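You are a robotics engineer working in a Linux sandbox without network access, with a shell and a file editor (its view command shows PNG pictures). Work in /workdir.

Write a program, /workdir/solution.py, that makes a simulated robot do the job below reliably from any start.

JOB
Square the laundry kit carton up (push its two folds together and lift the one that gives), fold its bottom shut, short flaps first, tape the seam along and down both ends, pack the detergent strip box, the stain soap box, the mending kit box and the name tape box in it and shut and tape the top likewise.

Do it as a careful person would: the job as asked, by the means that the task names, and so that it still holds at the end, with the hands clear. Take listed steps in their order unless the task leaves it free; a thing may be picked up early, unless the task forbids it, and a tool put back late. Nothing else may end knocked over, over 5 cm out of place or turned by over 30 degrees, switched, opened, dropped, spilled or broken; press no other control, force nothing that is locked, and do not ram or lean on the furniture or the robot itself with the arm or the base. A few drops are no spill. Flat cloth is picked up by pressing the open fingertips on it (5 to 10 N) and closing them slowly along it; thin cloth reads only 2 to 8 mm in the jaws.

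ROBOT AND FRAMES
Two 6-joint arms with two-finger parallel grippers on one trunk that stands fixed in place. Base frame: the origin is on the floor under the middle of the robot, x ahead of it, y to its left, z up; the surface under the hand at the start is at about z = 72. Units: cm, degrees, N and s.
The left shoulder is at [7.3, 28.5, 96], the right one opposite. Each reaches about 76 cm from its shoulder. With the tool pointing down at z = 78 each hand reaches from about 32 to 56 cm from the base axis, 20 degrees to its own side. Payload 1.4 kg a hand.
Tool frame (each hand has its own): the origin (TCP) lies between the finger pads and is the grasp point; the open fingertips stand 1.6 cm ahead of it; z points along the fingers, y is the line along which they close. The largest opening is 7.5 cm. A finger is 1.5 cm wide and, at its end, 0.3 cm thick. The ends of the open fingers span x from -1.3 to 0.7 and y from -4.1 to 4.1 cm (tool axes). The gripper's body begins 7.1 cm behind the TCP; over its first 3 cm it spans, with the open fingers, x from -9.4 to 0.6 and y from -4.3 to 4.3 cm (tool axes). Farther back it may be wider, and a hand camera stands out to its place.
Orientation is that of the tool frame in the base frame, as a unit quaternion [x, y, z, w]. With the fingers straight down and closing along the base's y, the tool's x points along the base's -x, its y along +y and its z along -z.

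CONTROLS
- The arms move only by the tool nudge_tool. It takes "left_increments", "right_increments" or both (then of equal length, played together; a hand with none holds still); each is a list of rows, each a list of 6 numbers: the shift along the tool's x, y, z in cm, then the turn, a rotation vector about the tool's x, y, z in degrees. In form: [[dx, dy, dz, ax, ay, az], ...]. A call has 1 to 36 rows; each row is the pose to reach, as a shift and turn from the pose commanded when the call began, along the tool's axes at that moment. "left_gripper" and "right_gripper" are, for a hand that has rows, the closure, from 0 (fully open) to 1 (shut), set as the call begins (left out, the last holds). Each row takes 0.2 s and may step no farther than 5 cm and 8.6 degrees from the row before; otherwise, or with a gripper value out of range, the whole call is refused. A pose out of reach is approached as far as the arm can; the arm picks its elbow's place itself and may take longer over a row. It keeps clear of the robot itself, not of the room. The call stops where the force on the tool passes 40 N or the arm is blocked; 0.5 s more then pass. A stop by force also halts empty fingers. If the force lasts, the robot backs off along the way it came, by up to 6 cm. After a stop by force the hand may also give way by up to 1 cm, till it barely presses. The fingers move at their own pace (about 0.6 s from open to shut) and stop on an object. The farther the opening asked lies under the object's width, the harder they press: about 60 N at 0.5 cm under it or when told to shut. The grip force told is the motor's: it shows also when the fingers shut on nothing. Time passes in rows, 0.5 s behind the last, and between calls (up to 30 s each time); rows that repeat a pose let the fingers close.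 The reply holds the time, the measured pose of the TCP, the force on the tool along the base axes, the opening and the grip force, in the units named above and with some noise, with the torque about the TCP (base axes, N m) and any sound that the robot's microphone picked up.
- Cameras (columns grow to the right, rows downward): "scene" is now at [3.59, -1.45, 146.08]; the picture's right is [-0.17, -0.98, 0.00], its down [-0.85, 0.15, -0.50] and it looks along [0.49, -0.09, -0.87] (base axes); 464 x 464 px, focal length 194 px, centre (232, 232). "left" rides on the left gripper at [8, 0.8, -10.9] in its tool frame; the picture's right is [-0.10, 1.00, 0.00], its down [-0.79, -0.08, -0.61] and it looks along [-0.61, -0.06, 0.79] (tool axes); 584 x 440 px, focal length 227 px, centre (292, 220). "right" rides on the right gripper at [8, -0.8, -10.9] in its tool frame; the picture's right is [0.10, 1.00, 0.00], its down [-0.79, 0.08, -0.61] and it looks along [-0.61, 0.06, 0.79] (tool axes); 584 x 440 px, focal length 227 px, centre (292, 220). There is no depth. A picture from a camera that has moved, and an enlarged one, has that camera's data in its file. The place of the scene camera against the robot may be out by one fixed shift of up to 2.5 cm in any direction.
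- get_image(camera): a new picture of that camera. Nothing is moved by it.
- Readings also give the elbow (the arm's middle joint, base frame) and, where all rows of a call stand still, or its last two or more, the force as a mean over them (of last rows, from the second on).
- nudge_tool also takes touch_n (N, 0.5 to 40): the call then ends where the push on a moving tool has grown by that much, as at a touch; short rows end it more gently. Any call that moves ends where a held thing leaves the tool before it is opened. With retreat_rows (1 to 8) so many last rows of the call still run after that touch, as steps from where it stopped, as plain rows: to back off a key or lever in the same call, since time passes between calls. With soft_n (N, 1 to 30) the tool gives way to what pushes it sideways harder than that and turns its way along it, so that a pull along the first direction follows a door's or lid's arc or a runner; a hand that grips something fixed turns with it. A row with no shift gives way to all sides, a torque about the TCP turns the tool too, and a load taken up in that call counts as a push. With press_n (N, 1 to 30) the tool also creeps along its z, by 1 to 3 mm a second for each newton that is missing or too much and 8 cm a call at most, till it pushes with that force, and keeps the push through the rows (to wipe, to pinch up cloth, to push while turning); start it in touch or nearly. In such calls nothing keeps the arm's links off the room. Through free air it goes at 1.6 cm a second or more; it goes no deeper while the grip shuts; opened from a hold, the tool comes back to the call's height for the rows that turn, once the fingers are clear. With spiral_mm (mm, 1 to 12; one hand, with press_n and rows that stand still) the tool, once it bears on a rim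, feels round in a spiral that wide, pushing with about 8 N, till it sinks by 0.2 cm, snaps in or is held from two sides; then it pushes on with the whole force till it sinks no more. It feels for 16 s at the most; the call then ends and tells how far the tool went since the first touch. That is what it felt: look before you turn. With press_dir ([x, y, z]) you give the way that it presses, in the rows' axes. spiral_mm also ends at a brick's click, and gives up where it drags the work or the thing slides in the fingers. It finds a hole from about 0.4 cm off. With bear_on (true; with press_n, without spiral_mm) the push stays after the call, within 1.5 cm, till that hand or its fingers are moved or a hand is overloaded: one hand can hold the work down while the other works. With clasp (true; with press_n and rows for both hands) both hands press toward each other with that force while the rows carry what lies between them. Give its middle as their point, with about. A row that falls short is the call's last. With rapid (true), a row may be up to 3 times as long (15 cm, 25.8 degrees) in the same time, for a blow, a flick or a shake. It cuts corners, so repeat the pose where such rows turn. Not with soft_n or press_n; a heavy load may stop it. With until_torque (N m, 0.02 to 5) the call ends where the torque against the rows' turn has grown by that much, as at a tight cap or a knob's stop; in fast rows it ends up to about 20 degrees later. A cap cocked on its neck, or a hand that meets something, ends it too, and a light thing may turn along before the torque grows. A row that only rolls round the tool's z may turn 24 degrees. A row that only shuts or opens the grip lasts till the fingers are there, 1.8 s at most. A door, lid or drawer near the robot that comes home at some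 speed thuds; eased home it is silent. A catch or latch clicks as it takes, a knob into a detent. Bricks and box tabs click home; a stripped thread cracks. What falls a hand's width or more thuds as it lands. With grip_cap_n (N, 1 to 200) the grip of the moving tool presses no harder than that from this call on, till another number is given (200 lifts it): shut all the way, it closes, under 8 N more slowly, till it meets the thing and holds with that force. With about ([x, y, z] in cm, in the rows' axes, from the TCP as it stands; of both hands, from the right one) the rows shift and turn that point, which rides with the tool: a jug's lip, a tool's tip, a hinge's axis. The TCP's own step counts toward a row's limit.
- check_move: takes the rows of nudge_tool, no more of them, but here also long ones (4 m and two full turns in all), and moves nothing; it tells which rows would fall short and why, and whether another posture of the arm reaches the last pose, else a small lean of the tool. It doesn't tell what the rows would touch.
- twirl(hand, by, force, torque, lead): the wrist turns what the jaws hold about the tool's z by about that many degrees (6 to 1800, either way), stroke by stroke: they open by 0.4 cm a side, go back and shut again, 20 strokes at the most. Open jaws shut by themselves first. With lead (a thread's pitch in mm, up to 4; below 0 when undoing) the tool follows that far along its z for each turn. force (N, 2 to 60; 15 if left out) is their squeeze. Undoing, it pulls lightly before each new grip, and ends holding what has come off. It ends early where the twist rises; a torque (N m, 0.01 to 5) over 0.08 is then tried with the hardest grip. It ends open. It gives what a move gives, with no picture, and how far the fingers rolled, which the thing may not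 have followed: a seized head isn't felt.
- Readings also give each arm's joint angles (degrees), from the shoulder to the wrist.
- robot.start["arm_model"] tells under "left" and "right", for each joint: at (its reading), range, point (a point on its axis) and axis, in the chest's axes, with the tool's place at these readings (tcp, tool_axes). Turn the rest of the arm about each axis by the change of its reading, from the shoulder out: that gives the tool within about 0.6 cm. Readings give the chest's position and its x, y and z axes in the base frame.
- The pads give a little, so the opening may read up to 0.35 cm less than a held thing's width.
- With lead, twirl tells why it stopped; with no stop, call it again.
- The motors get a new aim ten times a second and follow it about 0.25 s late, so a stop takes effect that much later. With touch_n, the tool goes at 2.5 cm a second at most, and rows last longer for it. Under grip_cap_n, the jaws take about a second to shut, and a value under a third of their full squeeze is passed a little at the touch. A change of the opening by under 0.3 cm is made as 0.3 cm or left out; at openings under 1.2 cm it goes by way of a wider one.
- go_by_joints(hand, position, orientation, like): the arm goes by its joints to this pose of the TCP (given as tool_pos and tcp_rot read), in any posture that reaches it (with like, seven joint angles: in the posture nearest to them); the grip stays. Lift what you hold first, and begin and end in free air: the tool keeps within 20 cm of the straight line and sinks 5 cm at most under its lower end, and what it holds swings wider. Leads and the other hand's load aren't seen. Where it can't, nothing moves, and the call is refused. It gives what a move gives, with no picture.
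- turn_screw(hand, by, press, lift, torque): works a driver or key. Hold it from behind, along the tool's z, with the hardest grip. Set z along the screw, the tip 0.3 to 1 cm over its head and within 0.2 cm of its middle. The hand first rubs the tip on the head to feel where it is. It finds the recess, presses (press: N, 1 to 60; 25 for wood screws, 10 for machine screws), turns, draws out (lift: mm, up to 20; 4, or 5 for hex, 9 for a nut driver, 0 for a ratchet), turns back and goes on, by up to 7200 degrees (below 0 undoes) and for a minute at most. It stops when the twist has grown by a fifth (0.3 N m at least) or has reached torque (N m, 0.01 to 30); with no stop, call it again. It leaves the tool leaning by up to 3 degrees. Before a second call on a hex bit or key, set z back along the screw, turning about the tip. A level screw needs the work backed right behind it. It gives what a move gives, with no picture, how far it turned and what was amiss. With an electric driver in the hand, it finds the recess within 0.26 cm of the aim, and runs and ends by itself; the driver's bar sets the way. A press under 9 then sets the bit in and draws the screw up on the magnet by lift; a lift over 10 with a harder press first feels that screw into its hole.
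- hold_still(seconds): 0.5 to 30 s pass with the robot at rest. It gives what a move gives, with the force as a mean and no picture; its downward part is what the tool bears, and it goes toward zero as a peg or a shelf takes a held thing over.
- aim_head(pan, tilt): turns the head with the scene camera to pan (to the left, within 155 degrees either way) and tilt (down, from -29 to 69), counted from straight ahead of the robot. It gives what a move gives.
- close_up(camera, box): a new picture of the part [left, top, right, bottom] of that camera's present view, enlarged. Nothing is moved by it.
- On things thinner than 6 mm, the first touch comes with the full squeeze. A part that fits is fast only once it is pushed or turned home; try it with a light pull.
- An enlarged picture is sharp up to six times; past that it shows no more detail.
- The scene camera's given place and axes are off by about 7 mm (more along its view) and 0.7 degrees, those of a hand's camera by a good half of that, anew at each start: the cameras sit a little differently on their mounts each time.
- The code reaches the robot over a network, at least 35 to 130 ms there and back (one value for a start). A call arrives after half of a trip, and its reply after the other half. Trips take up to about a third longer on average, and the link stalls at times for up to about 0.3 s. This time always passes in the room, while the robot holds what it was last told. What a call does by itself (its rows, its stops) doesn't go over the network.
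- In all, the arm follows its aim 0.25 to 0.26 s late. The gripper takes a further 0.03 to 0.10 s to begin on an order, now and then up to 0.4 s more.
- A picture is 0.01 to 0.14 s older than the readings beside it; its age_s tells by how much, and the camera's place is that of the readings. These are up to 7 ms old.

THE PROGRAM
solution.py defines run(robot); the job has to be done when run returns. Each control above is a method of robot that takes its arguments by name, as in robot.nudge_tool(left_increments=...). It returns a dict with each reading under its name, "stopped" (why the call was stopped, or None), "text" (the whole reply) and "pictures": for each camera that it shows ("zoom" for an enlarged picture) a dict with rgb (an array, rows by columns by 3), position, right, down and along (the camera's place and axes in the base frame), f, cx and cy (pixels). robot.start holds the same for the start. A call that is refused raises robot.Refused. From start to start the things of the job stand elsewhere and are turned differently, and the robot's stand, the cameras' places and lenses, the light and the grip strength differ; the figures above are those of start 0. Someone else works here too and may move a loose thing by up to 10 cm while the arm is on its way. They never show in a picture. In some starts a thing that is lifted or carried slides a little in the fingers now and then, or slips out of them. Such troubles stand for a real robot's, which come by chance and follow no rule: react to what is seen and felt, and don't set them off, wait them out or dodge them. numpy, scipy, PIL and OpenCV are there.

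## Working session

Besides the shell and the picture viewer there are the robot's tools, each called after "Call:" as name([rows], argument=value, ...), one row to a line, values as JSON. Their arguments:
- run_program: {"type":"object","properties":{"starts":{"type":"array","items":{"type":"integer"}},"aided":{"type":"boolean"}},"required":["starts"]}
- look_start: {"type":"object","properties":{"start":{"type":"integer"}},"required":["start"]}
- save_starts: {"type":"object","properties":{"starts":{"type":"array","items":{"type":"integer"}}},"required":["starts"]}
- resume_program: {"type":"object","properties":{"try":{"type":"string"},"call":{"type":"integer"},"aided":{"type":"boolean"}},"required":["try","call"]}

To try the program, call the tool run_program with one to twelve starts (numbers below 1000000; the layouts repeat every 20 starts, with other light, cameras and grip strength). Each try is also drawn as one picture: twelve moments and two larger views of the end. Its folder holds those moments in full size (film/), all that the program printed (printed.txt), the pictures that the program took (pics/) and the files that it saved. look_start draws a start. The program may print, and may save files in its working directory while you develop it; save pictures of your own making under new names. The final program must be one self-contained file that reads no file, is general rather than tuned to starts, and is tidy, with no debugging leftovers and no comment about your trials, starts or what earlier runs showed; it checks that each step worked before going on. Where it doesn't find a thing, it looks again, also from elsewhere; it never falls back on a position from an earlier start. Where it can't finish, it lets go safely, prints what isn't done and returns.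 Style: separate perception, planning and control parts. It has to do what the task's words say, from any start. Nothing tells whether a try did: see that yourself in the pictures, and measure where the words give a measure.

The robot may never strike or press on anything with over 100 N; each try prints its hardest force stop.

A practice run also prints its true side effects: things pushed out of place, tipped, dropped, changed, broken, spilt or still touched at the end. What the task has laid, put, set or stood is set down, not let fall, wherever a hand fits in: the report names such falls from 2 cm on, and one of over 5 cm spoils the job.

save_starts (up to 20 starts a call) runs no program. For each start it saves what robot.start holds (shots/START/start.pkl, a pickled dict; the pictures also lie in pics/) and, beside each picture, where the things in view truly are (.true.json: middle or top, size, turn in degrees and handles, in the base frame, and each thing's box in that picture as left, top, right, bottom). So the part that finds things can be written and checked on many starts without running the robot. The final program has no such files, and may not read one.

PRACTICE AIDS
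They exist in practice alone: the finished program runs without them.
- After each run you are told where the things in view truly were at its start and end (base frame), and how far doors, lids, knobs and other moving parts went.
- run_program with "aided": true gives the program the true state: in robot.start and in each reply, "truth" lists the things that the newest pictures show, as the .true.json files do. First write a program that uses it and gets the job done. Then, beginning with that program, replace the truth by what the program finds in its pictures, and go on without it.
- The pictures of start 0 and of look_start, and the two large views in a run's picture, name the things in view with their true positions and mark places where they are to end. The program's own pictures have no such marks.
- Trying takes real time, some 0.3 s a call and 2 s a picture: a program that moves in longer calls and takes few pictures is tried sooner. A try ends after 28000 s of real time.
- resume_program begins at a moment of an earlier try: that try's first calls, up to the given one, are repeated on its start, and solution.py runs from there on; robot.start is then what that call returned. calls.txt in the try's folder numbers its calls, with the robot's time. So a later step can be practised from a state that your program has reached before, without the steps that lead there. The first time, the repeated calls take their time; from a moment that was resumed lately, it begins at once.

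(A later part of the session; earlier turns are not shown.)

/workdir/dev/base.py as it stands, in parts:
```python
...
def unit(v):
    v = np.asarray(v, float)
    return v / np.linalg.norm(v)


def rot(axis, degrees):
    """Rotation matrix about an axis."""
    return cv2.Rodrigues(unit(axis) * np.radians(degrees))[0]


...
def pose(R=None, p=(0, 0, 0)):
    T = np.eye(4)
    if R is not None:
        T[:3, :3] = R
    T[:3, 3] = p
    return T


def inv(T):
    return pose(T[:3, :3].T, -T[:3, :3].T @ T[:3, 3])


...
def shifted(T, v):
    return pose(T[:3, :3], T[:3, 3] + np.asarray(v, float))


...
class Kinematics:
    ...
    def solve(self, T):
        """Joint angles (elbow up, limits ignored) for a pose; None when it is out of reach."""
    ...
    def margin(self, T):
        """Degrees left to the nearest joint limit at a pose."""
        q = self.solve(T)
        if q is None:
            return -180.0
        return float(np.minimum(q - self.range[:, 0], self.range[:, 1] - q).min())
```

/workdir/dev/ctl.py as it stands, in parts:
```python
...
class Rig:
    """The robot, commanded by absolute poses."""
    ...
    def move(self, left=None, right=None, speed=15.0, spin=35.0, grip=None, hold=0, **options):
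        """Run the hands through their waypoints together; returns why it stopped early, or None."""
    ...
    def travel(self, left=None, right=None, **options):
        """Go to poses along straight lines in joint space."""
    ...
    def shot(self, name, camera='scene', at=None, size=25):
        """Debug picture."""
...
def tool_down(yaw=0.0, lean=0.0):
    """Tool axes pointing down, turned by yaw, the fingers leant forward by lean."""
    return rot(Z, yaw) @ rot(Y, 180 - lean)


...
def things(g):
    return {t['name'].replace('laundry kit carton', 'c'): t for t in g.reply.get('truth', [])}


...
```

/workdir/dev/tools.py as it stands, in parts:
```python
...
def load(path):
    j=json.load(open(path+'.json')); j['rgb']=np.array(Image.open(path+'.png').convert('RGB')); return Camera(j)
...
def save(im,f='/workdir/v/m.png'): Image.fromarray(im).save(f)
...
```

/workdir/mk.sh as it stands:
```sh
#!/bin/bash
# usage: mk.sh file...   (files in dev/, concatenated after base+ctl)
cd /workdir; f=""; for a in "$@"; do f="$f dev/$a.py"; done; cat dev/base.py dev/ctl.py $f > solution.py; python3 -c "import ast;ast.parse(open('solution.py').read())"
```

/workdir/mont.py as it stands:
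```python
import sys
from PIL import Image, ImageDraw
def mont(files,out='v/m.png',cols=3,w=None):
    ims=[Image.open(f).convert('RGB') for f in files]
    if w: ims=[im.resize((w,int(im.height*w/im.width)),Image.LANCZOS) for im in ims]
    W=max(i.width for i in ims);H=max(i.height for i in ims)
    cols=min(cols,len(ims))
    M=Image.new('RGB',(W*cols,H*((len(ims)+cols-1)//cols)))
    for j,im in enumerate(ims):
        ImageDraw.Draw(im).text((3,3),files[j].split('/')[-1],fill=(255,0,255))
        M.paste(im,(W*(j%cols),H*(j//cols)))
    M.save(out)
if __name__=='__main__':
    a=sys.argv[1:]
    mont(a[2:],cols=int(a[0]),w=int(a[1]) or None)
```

```bash
cd /workdir && ls runs/004_start4 runs/005_start4 runs/006_start2 runs/004_start4/pics runs/005_start4/pics runs/006_start2/pics | grep -v json | tr '\n' ' '; cat dev/e2.py; python3 - <<'E'
import json
for s in (1,2,4,12):
    for cam in ('scene','right','left'):
        for t in json.load(open(f'/workdir/shots/{s}/pics/000_{cam}.true.json'))['things']:
            if 'gun' in t['name'] or 'board' in t['name']: print(s,cam,t)
E
```

```text
runs/004_start4: calls.txt film film.png pics printed.txt solution.py  runs/004_start4/pics: 000_left.png 000_right.png 000_scene.png 001_zoom.png 002_zoom.png 003_zoom.png 005_right.png 007_zoom.png 009_right.png 010_zoom.png 013_right.png 014_zoom.png 016_right.png 017_zoom.png 019_right.png 020_zoom.png 023_right.png 024_zoom.png  runs/005_start4: calls.txt f_x.pkl f_x.png f_xc.pkl f_xc.png f_y.pkl f_y.png film film.png g0.pkl g0.png g1.pkl g1.png g1s.pkl g1s.png g2.pkl g2.png g2s.pkl g2s.png g3.pkl g3.png pics printed.txt solution.py  runs/005_start4/pics: 000_left.png 000_right.png 000_scene.png 002_zoom.png 005_zoom.png 007_zoom.png 011_right.png 013_right.png 015_zoom.png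 017_right.png 018_zoom.png 021_right.png  runs/006_start2: calls.txt film film.png pics printed.txt s0.pkl s0.png s3.pkl s3.png s5.pkl s5.png s8.pkl s8.png s9.pkl s9.png solution.py  runs/006_start2/pics: 000_left.png 000_right.png 000_scene.png 008_zoom.png 014_zoom.png 017_zoom.png 022_zoom.png 029_zoom.png 
def run(robot):
    g=Rig(robot); R=g.right
    cam=Camera(robot.start['pictures']['scene']).T[:3,3]
    P=np.array([38,-30,100.])
    ray=unit(P-cam)
    # finger side view: y along the ray; then x along the ray
    for name,ax in (('y',1),('x',0)):
        best=None
        for sgn in (1,-1):
          for r in range(0,360,10):
            a=ray*sgn; z=rot(a,r)@unit(np.cross(a,Z))
            M=axes_zx(z,a if ax==0 else np.cross(a,z))
            T=pose(M,P); m=R.kin.margin(T)
            if z[2]<-0.2 and (best is None or m>best[0]): best=(m,T)
        print(best)
        g.travel(right=best[1])
        g.shot('f_'+name,at=apply(R.pose,[-2,0,-9]),size=32)
    g.move(right=R.aim,grip={'right':1},hold=3)
    g.shot('f_xc',at=apply(R.pose,[-2,0,-9]),size=32)
    G=pose(rot(Z,3),[42.6,-52.4,72.9])@pose(None,[3.15,0.75,0])
    for lean in (25,):
        T=G@pose(tool_down(0,lean),[-9.0,-2.45,2.3])
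        g.travel(right=shifted(T,[0,0,10]),grip={'right':0.3})
        g.move(right=T,speed=6,hold=3)
        g.shot('g0','right')
        g.move(right=T,grip={'right':1},hold=4)
        g.shot('g1','right')
        g.shot('g1s',at=apply(G,[-4,0,3]),size=36)
        g.move(right=shifted(T,[0,0,10]),speed=6,hold=3)
        print(g.reply['text'])
        g.shot('g2','right')
        g.shot('g2s',at=apply(G,[-4,0,13]),size=36)
        r=g.call('hold_still',seconds=5); print(r['text'])
        g.shot('g3','right')
        g.move(right=shifted(T,[0,0,10]),speed=6,hold=3)
        g.move(right=T,speed=6,hold=3)
        g.move(right=T,grip={'right':0.3},hold=4)
        g.move(right=shifted(T,[0,0,10]),speed=6,hold=3)
1 scene {'name': 'black work board', 'centre': [30.4, -15.9, 72.4], 'size': [88.0, 34.0, 0.9], 'yaw': -92.0, 'tilt': 0, 'foot_top_z': [72.0, 72.9], 'box': [86, 182, 464, 357]}
1 right {'name': 'black work board', 'centre': [30.4, -15.9, 72.4], 'size': [88.0, 34.0, 0.9], 'yaw': -92.0, 'tilt': 0, 'foot_top_z': [72.0, 72.9], 'box': [0, 0, 584, 212]}
1 left {'name': 'black work board', 'centre': [30.4, -15.9, 72.4], 'size': [88.0, 34.0, 0.9], 'yaw': -92.0, 'tilt': 0, 'foot_top_z': [72.0, 72.9], 'box': [0, 0, 381, 223]}
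2 scene {'name': 'black work board', 'centre': [35.7, -10.6, 72.4], 'size': [88.0, 34.0, 0.9], 'yaw': -90.0, 'tilt': 0, 'foot_top_z': [72.0, 72.9], 'box': [51, 143, 378, 464]}
2 right {'name': 'black work board', 'centre': [35.7, -10.6, 72.4], 'size': [88.0, 34.0, 0.9], 'yaw': -90.0, 'tilt': 0, 'foot_top_z': [72.0, 72.9], 'box': [0, 0, 584, 255]}
2 left {'name': 'black work board', 'centre': [35.7, -10.6, 72.4], 'size': [88.0, 34.0, 0.9], 'yaw': -90.0, 'tilt': 0, 'foot_top_z': [72.0, 72.9], 'box': [0, 0, 434, 232]}
4 scene {'name': 'black work board', 'centre': [40.8, -19.5, 72.4], 'size': [88.0, 34.0, 0.9], 'yaw': -87.0, 'tilt': 0, 'foot_top_z': [72.0, 72.9], 'box': [152, 159, 464, 464]}
4 right {'name': 'black work board', 'centre': [40.8, -19.5, 72.4], 'size': [88.0, 34.0, 0.9], 'yaw': -87.0, 'tilt': 0, 'foot_top_z': [72.0, 72.9], 'box': [0, 29, 565, 249]}
4 left {'name': 'black work board', 'centre': [40.8, -19.5, 72.4], 'size': [88.0, 34.0, 0.9], 'yaw': -87.0, 'tilt': 0, 'foot_top_z': [72.0, 72.9], 'box': [0, 30, 369, 274]}
12 scene {'name': 'black work board', 'centre': [36.5, -17.6, 72.4], 'size': [88.0, 34.0, 0.9], 'yaw': -90.0, 'tilt': 0, 'foot_top_z': [72.0, 72.9], 'box': [160, 151, 464, 464]}
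12 right {'name': 'black work board', 'centre': [36.5, -17.6, 72.4], 'size': [88.0, 34.0, 0.9], 'yaw': -90.0, 'tilt': 0, 'foot_top_z': [72.0, 72.9], 'box': [0, 1, 584, 243]}
12 left {'name': 'black work board', 'centre': [36.5, -17.6, 72.4], 'size': [88.0, 34.0, 0.9], 'yaw': -90.0, 'tilt': 0, 'foot_top_z': [72.0, 72.9], 'box': [0, 20, 376, 269]}
```

```bash
cd /workdir && python3 mont.py 3 560 runs/004_start4/pics/003_zoom.png runs/004_start4/pics/002_zoom.png runs/005_start4/g1s.png runs/005_start4/g2.png runs/004_start4/pics/020_zoom.png runs/004_start4/pics/024_zoom.png
```

```text
(no output)
```

View /workdir/v/m.png

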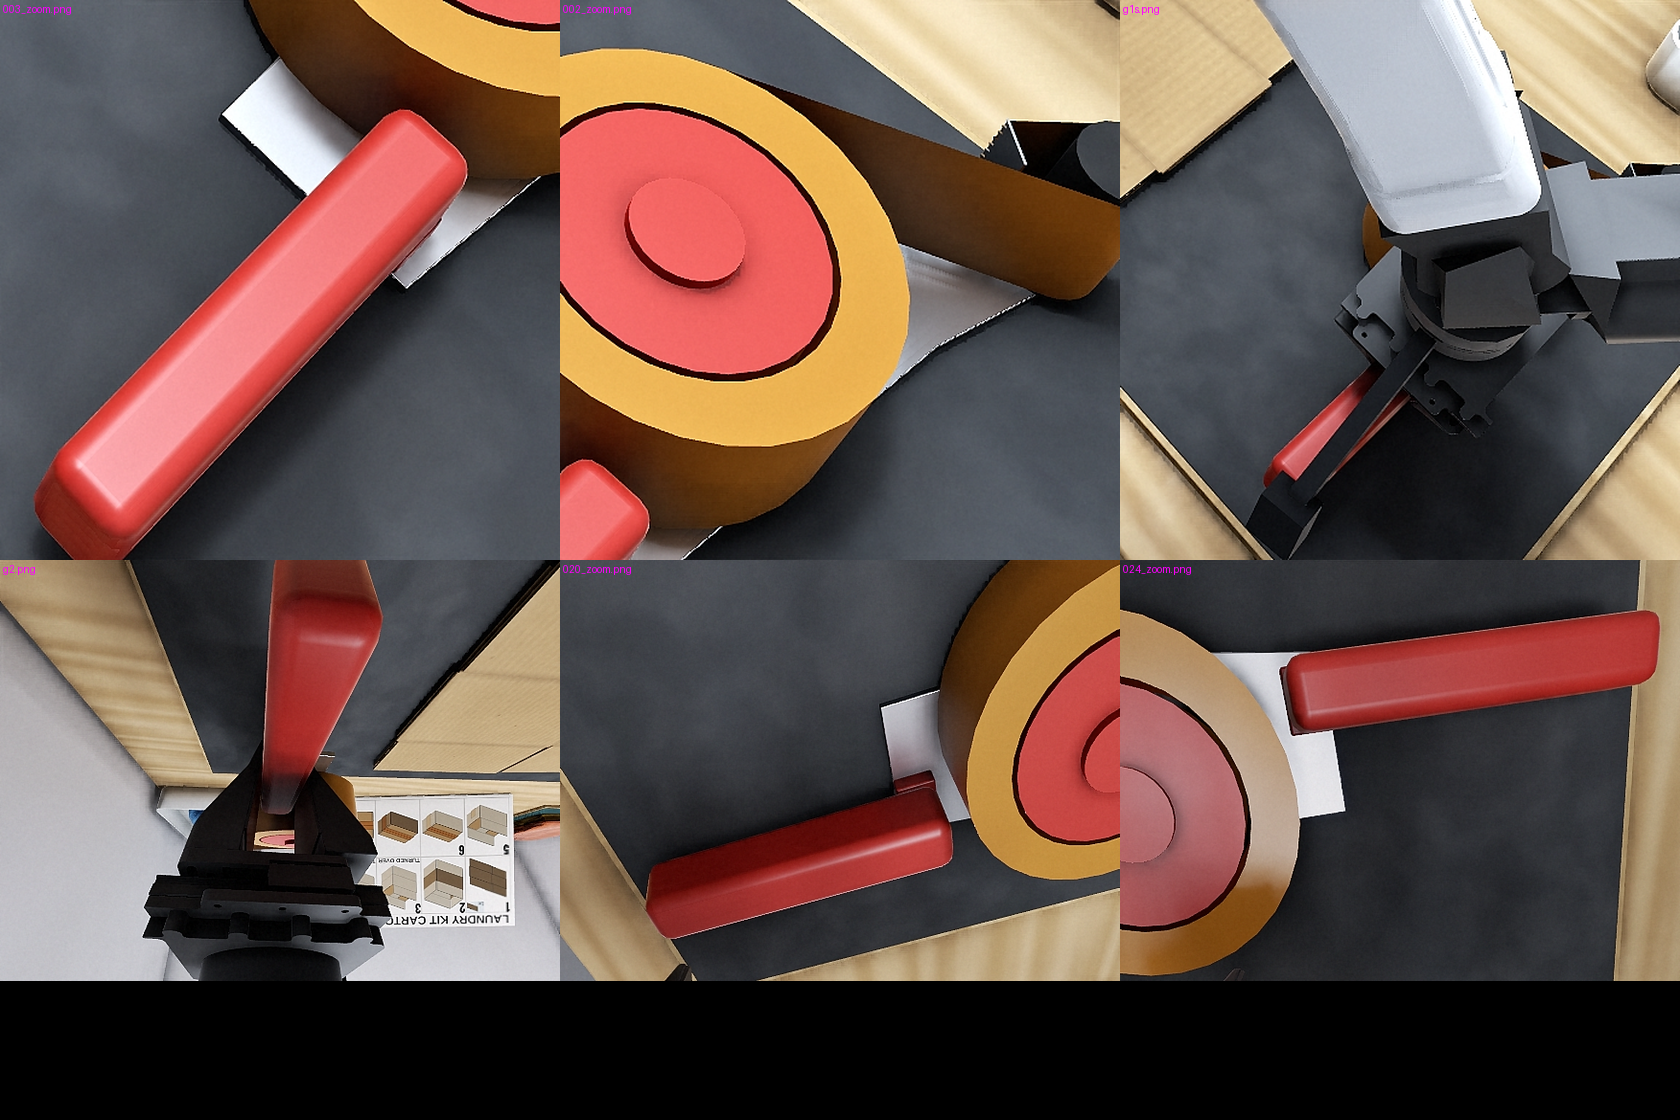

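```bash
cd /workdir && python3 - <<'E'
import json
from PIL import Image, ImageDraw
M=Image.new('RGB',(5*340,4*340))
for s in range(20):
    im=Image.open(f'shots/{s}/pics/000_scene.png').convert('RGB').resize((340,340),Image.LANCZOS)
    ImageDraw.Draw(im).text((3,3),str(s),fill=(255,0,255))
    M.paste(im,(340*(s%5),340*(s//5)))
    j=json.load(open(f'shots/{s}/pics/000_scene.json'))
    T={}
    for cam in ('scene','right','left'):
        for t in json.load(open(f'shots/{s}/pics/000_{cam}.true.json'))['things']: T[t['name']]=t
    b=T.get('black work board'); c=T.get('laundry kit carton'); g=T.get('red tape gun')
    print(s,[round(v) for v in j['position']],round(j['f']),'board',b['centre'][:2],b['yaw'],'c',c and (c['centre'][:2],c['yaw']),'gun',g and (g['centre'][:2],g['yaw']))
M.save('v/m.png')
E
```

```text
0 [4, -1, 146] 194 board [29.0, -27.9] -137.0 c None gun ([5.2, -50.7], -47.0)
1 [-7, -3, 206] 637 board [30.4, -15.9] -92.0 c ([29.7, -7.3], -92.0) gun None
2 [26, -52, 151] 492 board [35.7, -10.6] -90.0 c ([34.8, -2.1], -90.0) gun None
3 [5, 30, 197] 637 board [39.2, -15.5] -90.0 c ([38.3, -7.0], -90.0) gun None
4 [1, -60, 144] 394 board [40.8, -19.5] -87.0 c ([39.4, -11.1], -87.0) gun None
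5 [26, -50, 156] 467 board [40.6, -18.8] -88.0 c ([39.3, -10.3], -88.0) gun None
6 [10, 0, 166] 571 board [36.5, -17.6] -91.0 c ([35.7, -9.1], -91.0) gun None
7 [24, -60, 142] 512 board [35.5, -11.5] -92.0 c ([34.7, -2.9], -92.0) gun None
8 [24, -57, 146] 627 board [42.0, -16.1] -92.0 c ([41.3, -7.6], -92.0) gun None
9 [30, -2, 173] 521 board [30.5, -28.2] -135.0 c None gun None
10 [30, -4, 168] 474 board [30.9, -27.0] -134.0 c None gun None
11 [21, -47, 155] 440 board [36.3, -17.4] -89.0 c ([35.2, -8.9], -89.0) gun None
12 [11, -57, 147] 468 board [36.5, -17.6] -90.0 c ([35.5, -9.1], -90.0) gun None
13 [3, 2, 146] 189 board [34.9, -16.6] -91.0 c ([34.1, -8.1], -91.0) gun None
14 [14, 35, 169] 396 board [41.0, -5.0] -90.0 c ([40.0, 3.5], -90.0) gun ([41.4, -38.0], 0.0)
15 [1, 8, 198] 637 board [36.0, -15.0] -90.0 c ([35.0, -6.5], -90.0) gun None
16 [15, -46, 155] 474 board [36.7, -17.0] -88.0 c ([38.6, -5.6], -73.0) gun None
17 [1, -3, 201] 637 board [34.8, -3.0] -89.0 c ([33.6, 5.5], -89.0) gun ([35.9, -35.9], 1.0)
18 [9, 38, 202] 612 board [39.8, -6.2] -91.0 c ([39.0, 2.3], -91.0) gun None
19 [7, 20, 164] 568 board [35.4, -2.3] -92.0 c ([34.8, 6.2], -92.0) gun None
```

View /workdir/v/m.png

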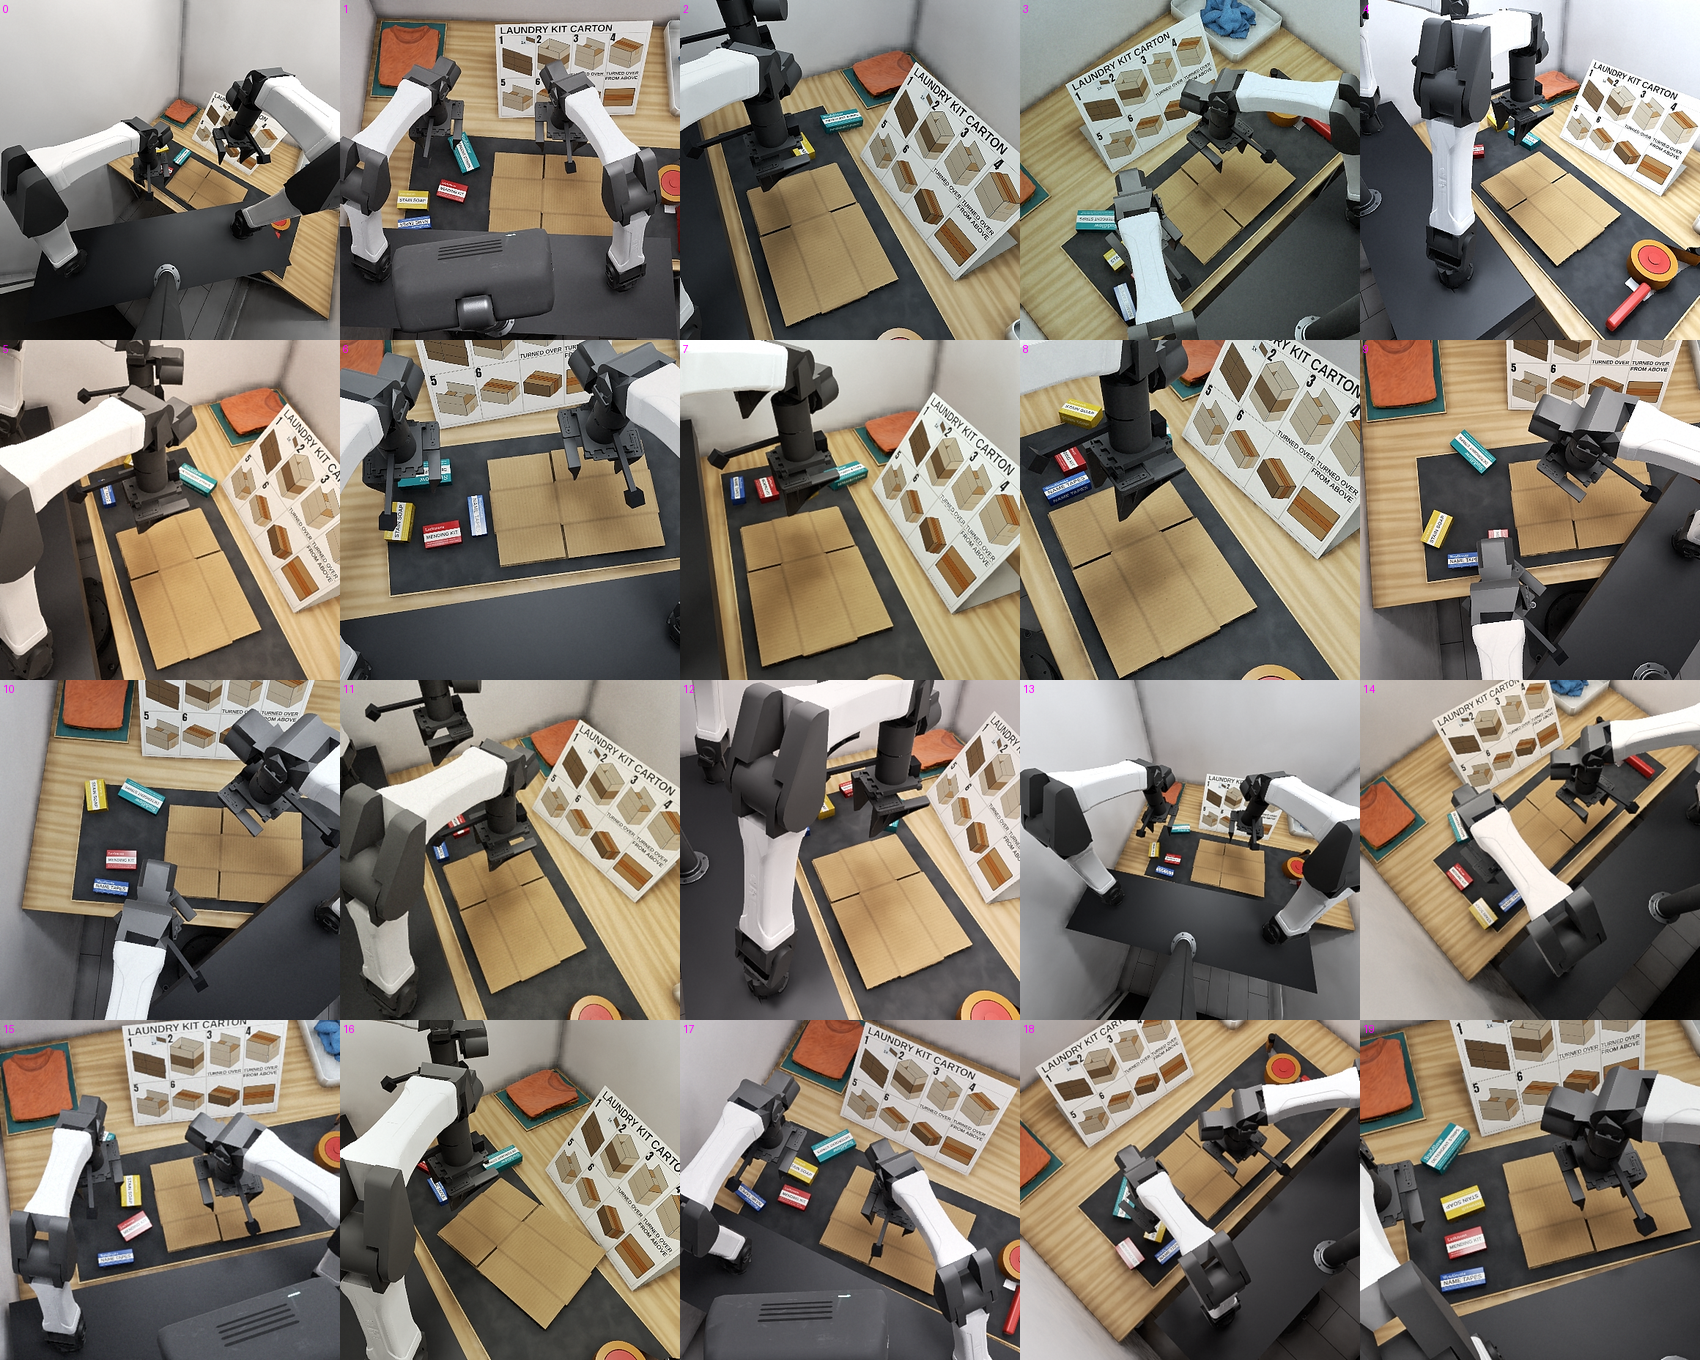

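```bash
cd /workdir && cat > dev/x.py <<'E'

HOLD = pose(tool_down(0, 25), [-9, -2.45, 2.3])
ROLLER = np.array([11, -6.0, 2.9])


def gun_at(p, d, theta, hold=HOLD):
    """Tool pose with the roller's middle at p, pulled along d, tilted by theta."""
    d = unit(d)
    c, s = math.cos(math.radians(theta)), math.sin(math.radians(theta))
    u, v = -d * c - Z * s, -d * s + Z * c
    R = np.column_stack([u, v, np.cross(u, v)])
    return pose(R, np.asarray(p, float) - R @ ROLLER) @ hold


CAM = {s: pose(np.column_stack([unit([-0.1 * k, 1, 0]), np.cross(unit([-.61, -.06 * k, .79]), unit([-0.1 * k, 1, 0])), unit([-.61, -.06 * k, .79])]), [8, .8 * k, -10.9]) for s, k in (('left', 1), ('right', -1))}


def look_pose(arm, eye, target, off=20):
    """Tool pose that puts the camera at eye with target `off` degrees above the picture's middle."""
    best = None
    a = unit(np.array(target, float) - eye)
    for r in range(0, 360, 10):
        x = rot(a, r) @ unit(np.cross(a, Z))
        C = np.column_stack([x, np.cross(a, x), a]) @ rot(X, -off)
        T = pose(C, eye) @ inv(CAM[arm.side])
        u, _, vt = np.linalg.svd(T[:3, :3]); T[:3, :3] = u @ vt
        m = min(arm.kin.margin(T), 30) + 0.5 * min(T[2, 3] - 80, 10)
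        if best is None or m > best[0]:
            best = m, T
    return best[1]
E
cat > dev/e6.py <<'E'

def run(robot):
    g=Rig(robot); R=g.right; L=g.left
    np.set_printoptions(precision=1,suppress=True)
    b=things(g)['black work board']; B=pose(rot(Z,b['yaw']+90),[*b['centre'][:2],72.9])
    G=B@pose(None,[3.55,-32.25,0])
    T=G@HOLD
    g.VERBOSE=False
    g.travel(right=shifted(T,[0,0,10]),left=look_pose(L,np.array([36,14,88.]),[36,-9,80]),grip={'right':0.3})
    g.move(right=T,speed=6,hold=3)
    g.move(right=T,grip={'right':1},hold=4)
    g.move(right=shifted(T,[0,0,14]),speed=8,hold=1)
    g.VERBOSE=True
    d=-X
    P=lambda x,z,th: gun_at([x,-9,73.7+1.25+z],d,th)
    for th in (30,45,60,90,120): print(th,R.kin.solve(P(44,0,th)),R.kin.solve(P(28,0,th)))
    g.travel(right=P(44,10,60),hold=3)
    def sh(n):
        c=g.shot(n,'left'); print([ (t['name'],t['centre'],t['yaw'],t['tilt']) for t in c.truth if 'tape' in t['name'] and 'box' not in t['name'] and 'yaw' in t])
    sh('a0')
    g.move(right=P(44,-3,60),speed=2,touch_n=8)
    z=(R.aim[2,3]-P(44,0,60)[2,3]); print('z',z)
    sh('a1')
    g.move(right=P(44,z-.5,60),hold=3)
    g.move(right=P(40,z-.5,60),speed=3,hold=2)
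    sh('a2')
    g.move(right=P(34,z-.5,60),speed=3,hold=2)
    sh('a3')
    g.shot('a3s',at=[36,-9,76],size=40)
    print(g.reply['text'])
    g.move(right=P(34,z+4,60),speed=3,hold=2)
    sh('a4')
E
./mk.sh x e6
```

```text
(no output)
```

Call:
run_program(starts=[19], aided=true)

```text
start 19: the program ran to its end; ended at 31 s after 16 calls; force stops 0; side effects: none; picture: runs/014_start19/film.png
truly, at the start (base frame, cm): laundry kit carton middle [34.8, 6.2, 73.1], turned -92.0 degrees; detergent strip box middle [55.0, 28.0, 74.2], turned -47.0 degrees; laundry kit carton inside top [30.3, 6.4, 80.7], turned -92.0 degrees; stain soap box middle [40.4, 27.3, 74.4], turned 95.0 degrees; mending kit box middle [31.7, 28.9, 74.0], turned -89.0 degrees; name tape box middle [24.3, 31.2, 74.1], turned -95.0 degrees; laundry kit carton front bottom flap middle [25.9, 6.6, 73.1], turned to 0.0 degrees (shut 90.0, open 0.0); laundry kit carton left bottom flap middle [26.5, 10.1, 73.7], turned to 0.0 degrees (shut 90.0, open 0.0); laundry kit carton left wall middle [34.9, 9.7, 73.7], turned to 2.0 degrees (shut 90.0, open 0.0); laundry kit carton back bottom flap middle [25.3, -8.4, 74.0], turned to 0.0 degrees (shut 90.0, open 0.0); black work board middle [35.4, -2.3, 72.4], turned -92.0 degrees; laundry kit carton back wall middle [34.2, -8.8, 74.0], turned to 178.0 degrees (shut 90.0, open 0.0); laundry kit carton front top flap middle [43.7, 5.8, 73.1], turned to 0.0 degrees (shut 90.0, open 0.0); laundry kit carton left top flap middle [43.4, 9.4, 73.7], turned to 0.0 degrees (shut 90.0, open 0.0); laundry kit carton back top flap middle [43.0, -9.2, 74.0], turned to 0.0 degrees (shut 90.0, open 0.0); carton leaflet middle [66.3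, -1.6, 85.3], turned -89.0 degrees
truly, at the end (base frame, cm): detergent strip box middle [55.0, 28.0, 74.2], turned -47.0 degrees; laundry kit carton inside top [30.3, 6.4, 80.7], turned -92.0 degrees; stain soap box middle [40.4, 27.3, 74.4], turned 95.0 degrees; mending kit box middle [31.7, 28.9, 74.0], turned -89.0 degrees; name tape box middle [24.3, 31.2, 74.1], turned -95.0 degrees; black work board middle [35.4, -2.3, 72.4], turned -92.0 degrees; laundry kit carton back wall middle [34.2, -8.8, 74.0], turned to 178.0 degrees (shut 90.0, open 0.0); laundry kit carton left wall middle [34.9, 9.7, 73.7], turned to 2.0 degrees (shut 90.0, open 0.0); laundry kit carton back top flap middle [43.0, -9.2, 74.0], turned to 0.0 degrees (shut 90.0, open 0.0); laundry kit carton left top flap middle [43.4, 9.4, 73.7], turned to 0.0 degrees (shut 90.0, open 0.0); laundry kit carton front bottom flap middle [25.9, 6.6, 73.1], turned to 0.0 degrees (shut 90.0, open 0.0); laundry kit carton back bottom flap middle [25.3, -8.4, 74.0], turned to 0.0 degrees (shut 90.0, open 0.0); laundry kit carton left bottom flap middle [26.5, 10.1, 73.7], turned to 0.0 degrees (shut 90.0, open 0.0); carton leaflet middle [66.3, -1.6, 85.3], turned -89.0 degrees; red tape gun middle [34.4, -35.3, 75.8], turned -2.0 degrees
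truly, parts that move: laundry kit carton front bottom flap turns from 90 (shut) to 0 (open) degrees: 0 at the start, 0 to 0 on the way, 0 at the end; laundry kit carton left bottom flap turns from 90 (shut) to 0 (open) degrees: 0 at the start, 0 to 0 on the way, 0 at the end; laundry kit carton left wall turns from 90 (shut) to 0 (open) degrees: 2 at the start, 2 to 2 on the way, 2 at the end; laundry kit carton back bottom flap turns from 90 (shut) to 0 (open) degrees: 0 at the start, 0 to 0 on the way, 0 at the end; laundry kit carton back wall turns from 90 (shut) to 0 (open) degrees: 178 at the start, 178 to 178 on the way, 178 at the end; laundry kit carton front top flap turns from 90 (shut) to 0 (open) degrees: 0 at the start, 0 to 0 on the way, 0 at the end; laundry kit carton left top flap turns from 90 (shut) to 0 (open) degrees: 0 at the start, 0 to 0 on the way, 0 at the end; laundry kit carton back top flap turns from 90 (shut) to 0 (open) degrees: 0 at the start, 0 to 0 on the way, 0 at the end
30 [ 13.2  37.6 166.8 -93.9  37.  100.9] [  50.6  141.4 -178.9  140.2   73.   113.8]
45 [ 10.9  16.5 156.5 -50.2  33.5 104. ] None
60 [  8.9  14.9 139.4 -18.   30.4 105.4] [ 18.9 -21.2 175.7 -28.   37.9 117.2]
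90 [  6.4  37.   95.   34.6  25.8 104.8] [ 10.3   6.5 140.6  11.8  26.9 113.3]
120 None [  7.2  40.4 102.2  52.   22.2 106.8]
#5 t=13.4 R p=[37.0, -8.7, 103.9] e=[-0.07, -0.34, -0.14] r=[-0.2, -0.1, -0.2] F=[-1.5, 0.2, -0.1] w=0.0
[('red tape gun', [34.4, -35.3, 75.8], -2.0, 0)]
#7 t=20.8 R p=[37.0, -8.5, 91.0] e=[-0.02, -0.13, -0.01] r=[-0.1, -0.3, 0.1] F=[-0.2, -0.7, 1.0] w=0.0
z -3.0
[('red tape gun', [34.4, -35.3, 75.8], -2.0, 0)]
#9 t=22.4 R p=[37.0, -8.5, 90.4] e=[-0.09, -0.13, -0.11] r=[-0.1, -0.2, -0.0] F=[-0.2, -0.4, 1.3] w=0.0
#10 t=24.8 R p=[32.9, -8.6, 90.3] e=[-0.17, -0.16, -0.26] r=[0.1, 0.1, 0.3] F=[0.7, 0.1, -1.3] w=0.0
[('red tape gun', [34.4, -35.3, 75.8], -2.0, 0)]
#12 t=27.9 R p=[26.9, -8.6, 90.5] e=[-0.14, -0.15, -0.01] r=[0.1, -0.0, 0.4] F=[0.8, -0.2, -0.9] w=0.0
[('red tape gun', [34.4, -35.3, 75.8], -2.0, 0)]
t: 27.9
left_tool_pos: [36.16, 0.63, 88.01]
left_tcp_rot: [0.598, 0.666, -0.331, 0.299]
left_wrist_force: [-0.1, -0.1, 0.1]
left_mean force: [-0.21, 0.2, -0.09]
left_torque: [0.0, 0.0, 0.03]
left_width: 7.49
left_finger_force: 0.1
left_joint angles: [31.5, 18.4, 0.0, 117.6, 9.2, 47.3, -38.3]
left_elbow: [14.8, 24.61, 121.1]
right_tool_pos: [26.93, -8.55, 90.54]
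right_tcp_rot: [0.475, 0.676, 0.521, -0.215]
right_wrist_force: [0.8, -0.2, -0.9]
right_mean force: [0.44, -0.35, -0.77]
right_torque: [-0.02, 0.03, -0.01]
right_width: 0.0
right_finger_force: 40.0
right_joint angles: [13.0, 9.9, 0.0, 165.4, -43.3, 33.0, 110.4]
right_elbow: [12.39, -28.51, 122.01]
right joints allow a turn about the tool's z of: [0.0, -230.0]
chest position: [-0.01, 0.01, 96.01]
chest axes: [[1.0, 0.0, 0.0], [0.0, 1.0, 0.0], [0.0, 0.0, 1.0]]
#15 t=30.9 R p=[26.9, -8.6, 95.1] e=[-0.21, -0.21, 0.01] r=[0.2, -0.6, 0.3] F=[0.4, -0.4, -1.8] w=0.0
[('red tape gun', [34.4, -35.3, 75.8], -2.0, 0)]
```

```bash
cd /workdir && cut -c1-260 runs/014_start19/calls.txt | head; python3 -c "
import pickle
d=pickle.load(open('shots/19/start.pkl','rb')); print(d['arm_model']['right']['range'])"
```

```text
1 3.2 s nudge_tool
2 4.7 s nudge_tool
3 6.0 s nudge_tool
4 8.0 s nudge_tool
5 13.4 s nudge_tool
6 13.4 s get_image
7 20.8 s nudge_tool
8 20.8 s get_image
9 22.4 s nudge_tool
10 24.8 s nudge_tool
[[-148.0, 173.0], [-88.0, 118.0], [0.0, 0.0], [2.0, 175.0], [-88.0, 88.0], [2.0, 178.0], [-118.0, 118.0]]
```

View /workdir/runs/014_start19/film.png

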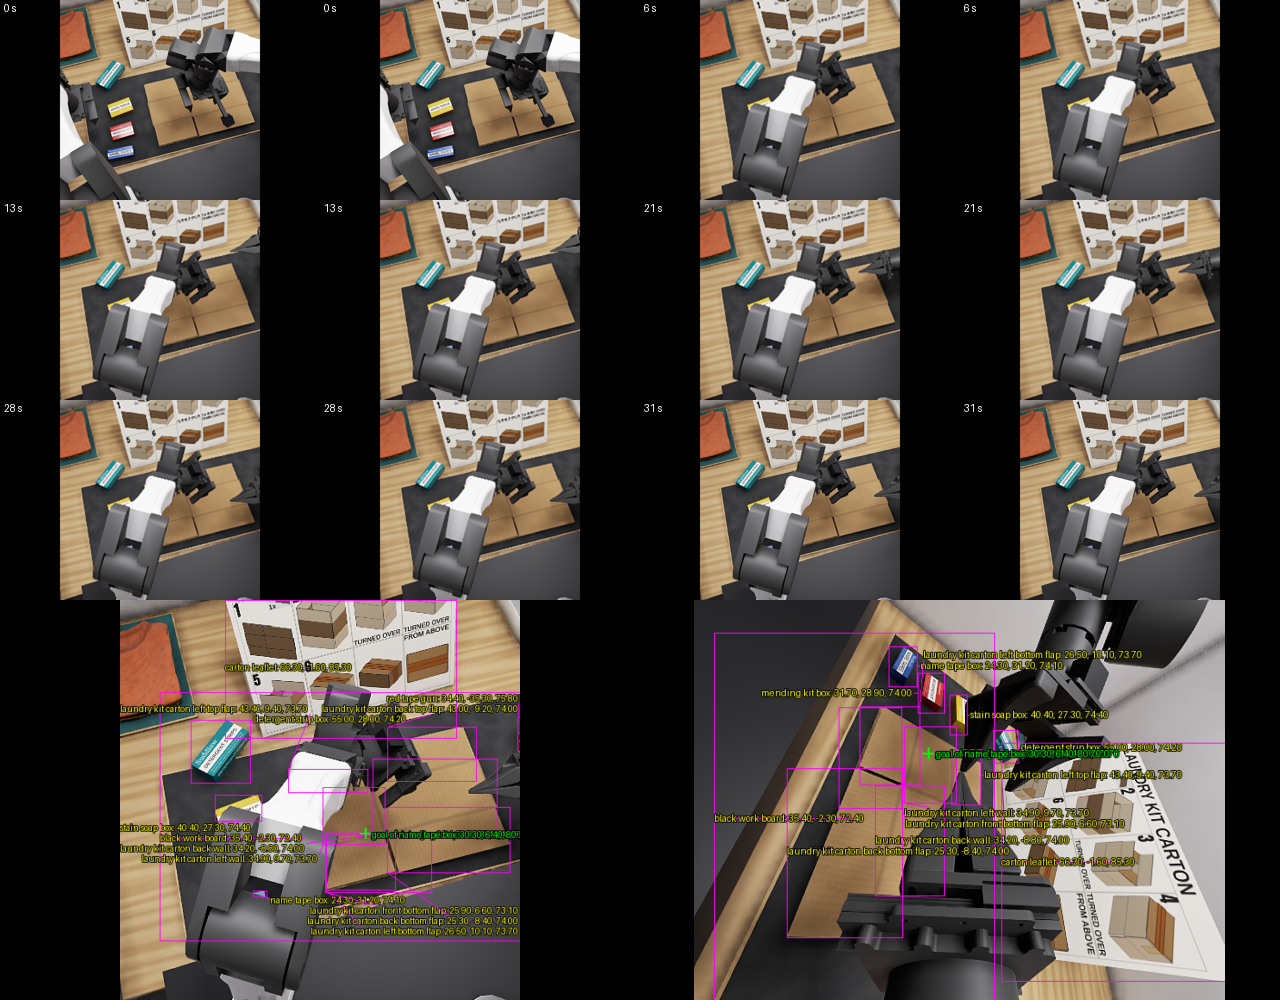

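```bash
cd /workdir && sed -i 's/g.VERBOSE=False//; s/\[36,14,88.\]),\[36,-9,80\]/[45,14,88.]),[45,-9,80]/; s/P(44/P(50/g; s/P(40/P(46/; s/P(34/P(40/g; s/P(28/P(34/; s/at=\[36,-9,76\]/at=[45,-9,76]/; s/    print(g.reply\[.text.\])//' dev/e6.py && ./mk.sh x e6
```

```text
(no output)
```

Call:
run_program(starts=[14], aided=true)

```text
start 14: the program ran to its end; ended at 34 s after 16 calls; force stops 0; side effects: lk gun is still touched; picture: runs/015_start14/film.png
truly, at the start (base frame, cm): laundry kit carton middle [40.0, 3.5, 73.1], turned -90.0 degrees; detergent strip box middle [60.0, 23.8, 74.1], turned 161.0 degrees; laundry kit carton inside top [35.5, 3.5, 80.7], turned -90.0 degrees; stain soap box middle [31.5, 37.8, 74.4], turned -4.0 degrees; mending kit box middle [46.0, 35.6, 74.0], turned 179.0 degrees; name tape box middle [28.5, 28.0, 74.1], turned -93.0 degrees; laundry kit carton back bottom flap middle [31.1, -11.5, 74.0], turned to 0.0 degrees (shut 90.0, open 0.0); laundry kit carton front bottom flap middle [31.1, 3.5, 73.1], turned to 0.0 degrees (shut 90.0, open 0.0); laundry kit carton left bottom flap middle [31.5, 7.0, 73.7], turned to 0.0 degrees (shut 90.0, open 0.0); laundry kit carton back wall middle [40.0, -11.5, 74.0], turned to 178.0 degrees (shut 90.0, open 0.0); black work board middle [41.0, -5.0, 72.4], turned -90.0 degrees; laundry kit carton left wall middle [40.0, 7.0, 73.7], turned to 2.0 degrees (shut 90.0, open 0.0); laundry kit carton back top flap middle [48.9, -11.5, 74.0], turned to 0.0 degrees (shut 90.0, open 0.0); laundry kit carton front top flap middle [48.9, 3.5, 73.1], turned to 0.0 degrees (shut 90.0, open 0.0); laundry kit carton left top flap middle [48.5, 7.0, 73.7], turned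 to 0.0 degrees (shut 90.0, open 0.0); red tape gun middle [41.4, -38.0, 75.8], turned 0.0 degrees
truly, at the end (base frame, cm): laundry kit carton middle [40.0, 3.5, 73.1], turned -90.0 degrees; detergent strip box middle [60.0, 23.8, 74.1], turned 161.0 degrees; laundry kit carton inside top [35.5, 3.5, 80.7], turned -90.0 degrees; stain soap box middle [31.5, 37.8, 74.4], turned -4.0 degrees; mending kit box middle [46.0, 35.6, 74.0], turned 179.0 degrees; name tape box middle [28.5, 28.0, 74.1], turned -93.0 degrees; red tape gun middle [37.7, -10.0, 92.6], turned -2.0 degrees; laundry kit carton front top flap middle [48.9, 3.5, 73.1], turned to 0.0 degrees (shut 90.0, open 0.0); laundry kit carton left top flap middle [48.5, 7.0, 73.7], turned to 0.0 degrees (shut 90.0, open 0.0); laundry kit carton left wall middle [40.0, 7.0, 73.7], turned to 2.0 degrees (shut 90.0, open 0.0); black work board middle [41.0, -5.0, 72.4], turned -90.0 degrees; laundry kit carton back top flap middle [48.9, -11.5, 74.0], turned to 0.4 degrees (shut 90.0, open 0.0); laundry kit carton back wall middle [40.0, -11.5, 74.0], turned to 178.0 degrees (shut 90.0, open 0.0); laundry kit carton front bottom flap middle [31.1, 3.5, 73.1], turned to 0.0 degrees (shut 90.0, open 0.0); laundry kit carton left bottom flap middle [31.5, 7.0, 73.7], turned to 0.0 degrees (shut 90.0, open 0.0); laundry kit carton back bottom flap middle [31.1, -11.5, 74.0], turned to 0.0 degrees (shut 90.0, open 0.0)
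truly, parts that move: laundry kit carton back bottom flap turns from 90 (shut) to 0 (open) degrees: 0 at the start, 0 to 0 on the way, 0 at the end; laundry kit carton front bottom flap turns from 90 (shut) to 0 (open) degrees: 0 at the start, 0 to 0 on the way, 0 at the end; laundry kit carton left bottom flap turns from 90 (shut) to 0 (open) degrees: 0 at the start, 0 to 0 on the way, 0 at the end; laundry kit carton back wall turns from 90 (shut) to 0 (open) degrees: 178 at the start, 178 to 178 on the way, 178 at the end; laundry kit carton left wall turns from 90 (shut) to 0 (open) degrees: 2 at the start, 2 to 2 on the way, 2 at the end; laundry kit carton back top flap turns from 90 (shut) to 0 (open) degrees: 0 at the start, 0 to 0.5 on the way, 0.4 at the end; laundry kit carton front top flap turns from 90 (shut) to 0 (open) degrees: 0 at the start, 0 to 0 on the way, 0 at the end; laundry kit carton left top flap turns from 90 (shut) to 0 (open) degrees: 0 at the start, 0 to 0 on the way, 0 at the end
#1 t=3.8 L p=[44.8, 0.5, 87.9] e=[-0.18, 0.01, 0.04] r=[0.5, 0.3, 0.7] F=[-1.6, 0.3, 0.0] w=7.5 R p=[35.5, -39.6, 85.1] e=[-0.03, 0.1, -0.14] r=[0.2, 0.4, -0.3] F=[0.5, -0.1, 0.3] w=5.3
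#2 t=6.8 R p=[35.4, -39.8, 75.3] e=[-0.16, -0.06, 0.06] r=[0.2, 0.2, -0.2] F=[-0.4, 0.3, 0.8] w=5.3
#3 t=8.6 R p=[35.4, -40.0, 75.2] e=[-0.19, -0.31, 0.03] r=[-0.8, 0.2, -0.5] F=[-0.6, -0.4, 4.5] w=2.19
#4 t=11.2 R p=[34.6, -39.7, 88.6] e=[-0.93, -0.03, -0.64] r=[-0.3, 2.4, -0.2] F=[-0.6, 1.0, -5.4] w=2.19
30 [ 10.2  35.6 153.5 -77.   34.2  99.1] [  25.4   87.   183.6 -164.2   48.5  106.6]
45 [  8.8  23.6 141.9 -41.   31.8 101.8] [ 18.1   6.7 179.4 -68.3  39.8 110.1]
60 [  7.5  24.7 123.8 -10.4  29.4 103.3] [ 13.4  -3.8 163.  -27.8  33.6 111.3]
90 [  5.6  50.1  71.4  46.6  25.6 103.1] [  8.4  18.1 125.1  19.4  26.3 109.3]
120 None [  6.2  52.1  80.1  64.7  22.5 104.3]
#5 t=16.6 R p=[43.0, -8.7, 102.9] e=[-0.06, -0.3, -1.14] r=[-2.4, 3.1, -2.2] F=[-0.9, 0.1, -4.0] w=2.19
[('red tape gun', [47.6, -10.3, 97.6], -4.0, 88)]
#7 t=22.8 R p=[42.9, -8.5, 95.0] e=[-0.14, -0.07, 0.01] r=[0.9, -1.6, 0.7] F=[0.1, 1.1, -0.8] w=2.19 | STOP stopped in row 27 (right hand): touch
z 0.9393939393939377
[('red tape gun', [48.0, -9.5, 90.1], 6.0, 92)]
#9 t=24.5 R p=[43.0, -8.5, 94.9] e=[-0.05, -0.13, 0.38] r=[0.9, -1.5, 0.7] F=[0.2, -0.4, 3.8] w=2.19
#10 t=26.9 R p=[39.0, -8.4, 94.9] e=[-0.04, 0.01, 0.39] r=[0.5, -2.5, 0.7] F=[1.7, -0.8, 1.4] w=2.19
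[('red tape gun', [44.2, -9.6, 90.1], 5.0, 91)]
#12 t=30.4 R p=[33.2, -8.3, 95.0] e=[0.09, 0.07, 0.49] r=[0.6, -2.5, 0.7] F=[1.4, -0.6, 1.6] w=2.19
[('red tape gun', [38.4, -9.5, 90.1], 5.0, 91)]
#15 t=33.5 R p=[33.1, -8.6, 98.0] e=[0.02, -0.23, -1.0] r=[-1.4, 3.0, -1.6] F=[0.5, 0.6, -4.8] w=2.19
[('red tape gun', [37.7, -10.0, 92.6], -2.0, 89)]
```

```bash
cd /workdir && r=runs/015_start14; python3 mont.py 3 584 $r/a0.png $r/a1.png $r/a2.png $r/a3.png $r/a4.png $r/a3s.png
```

```text
(no output)
```

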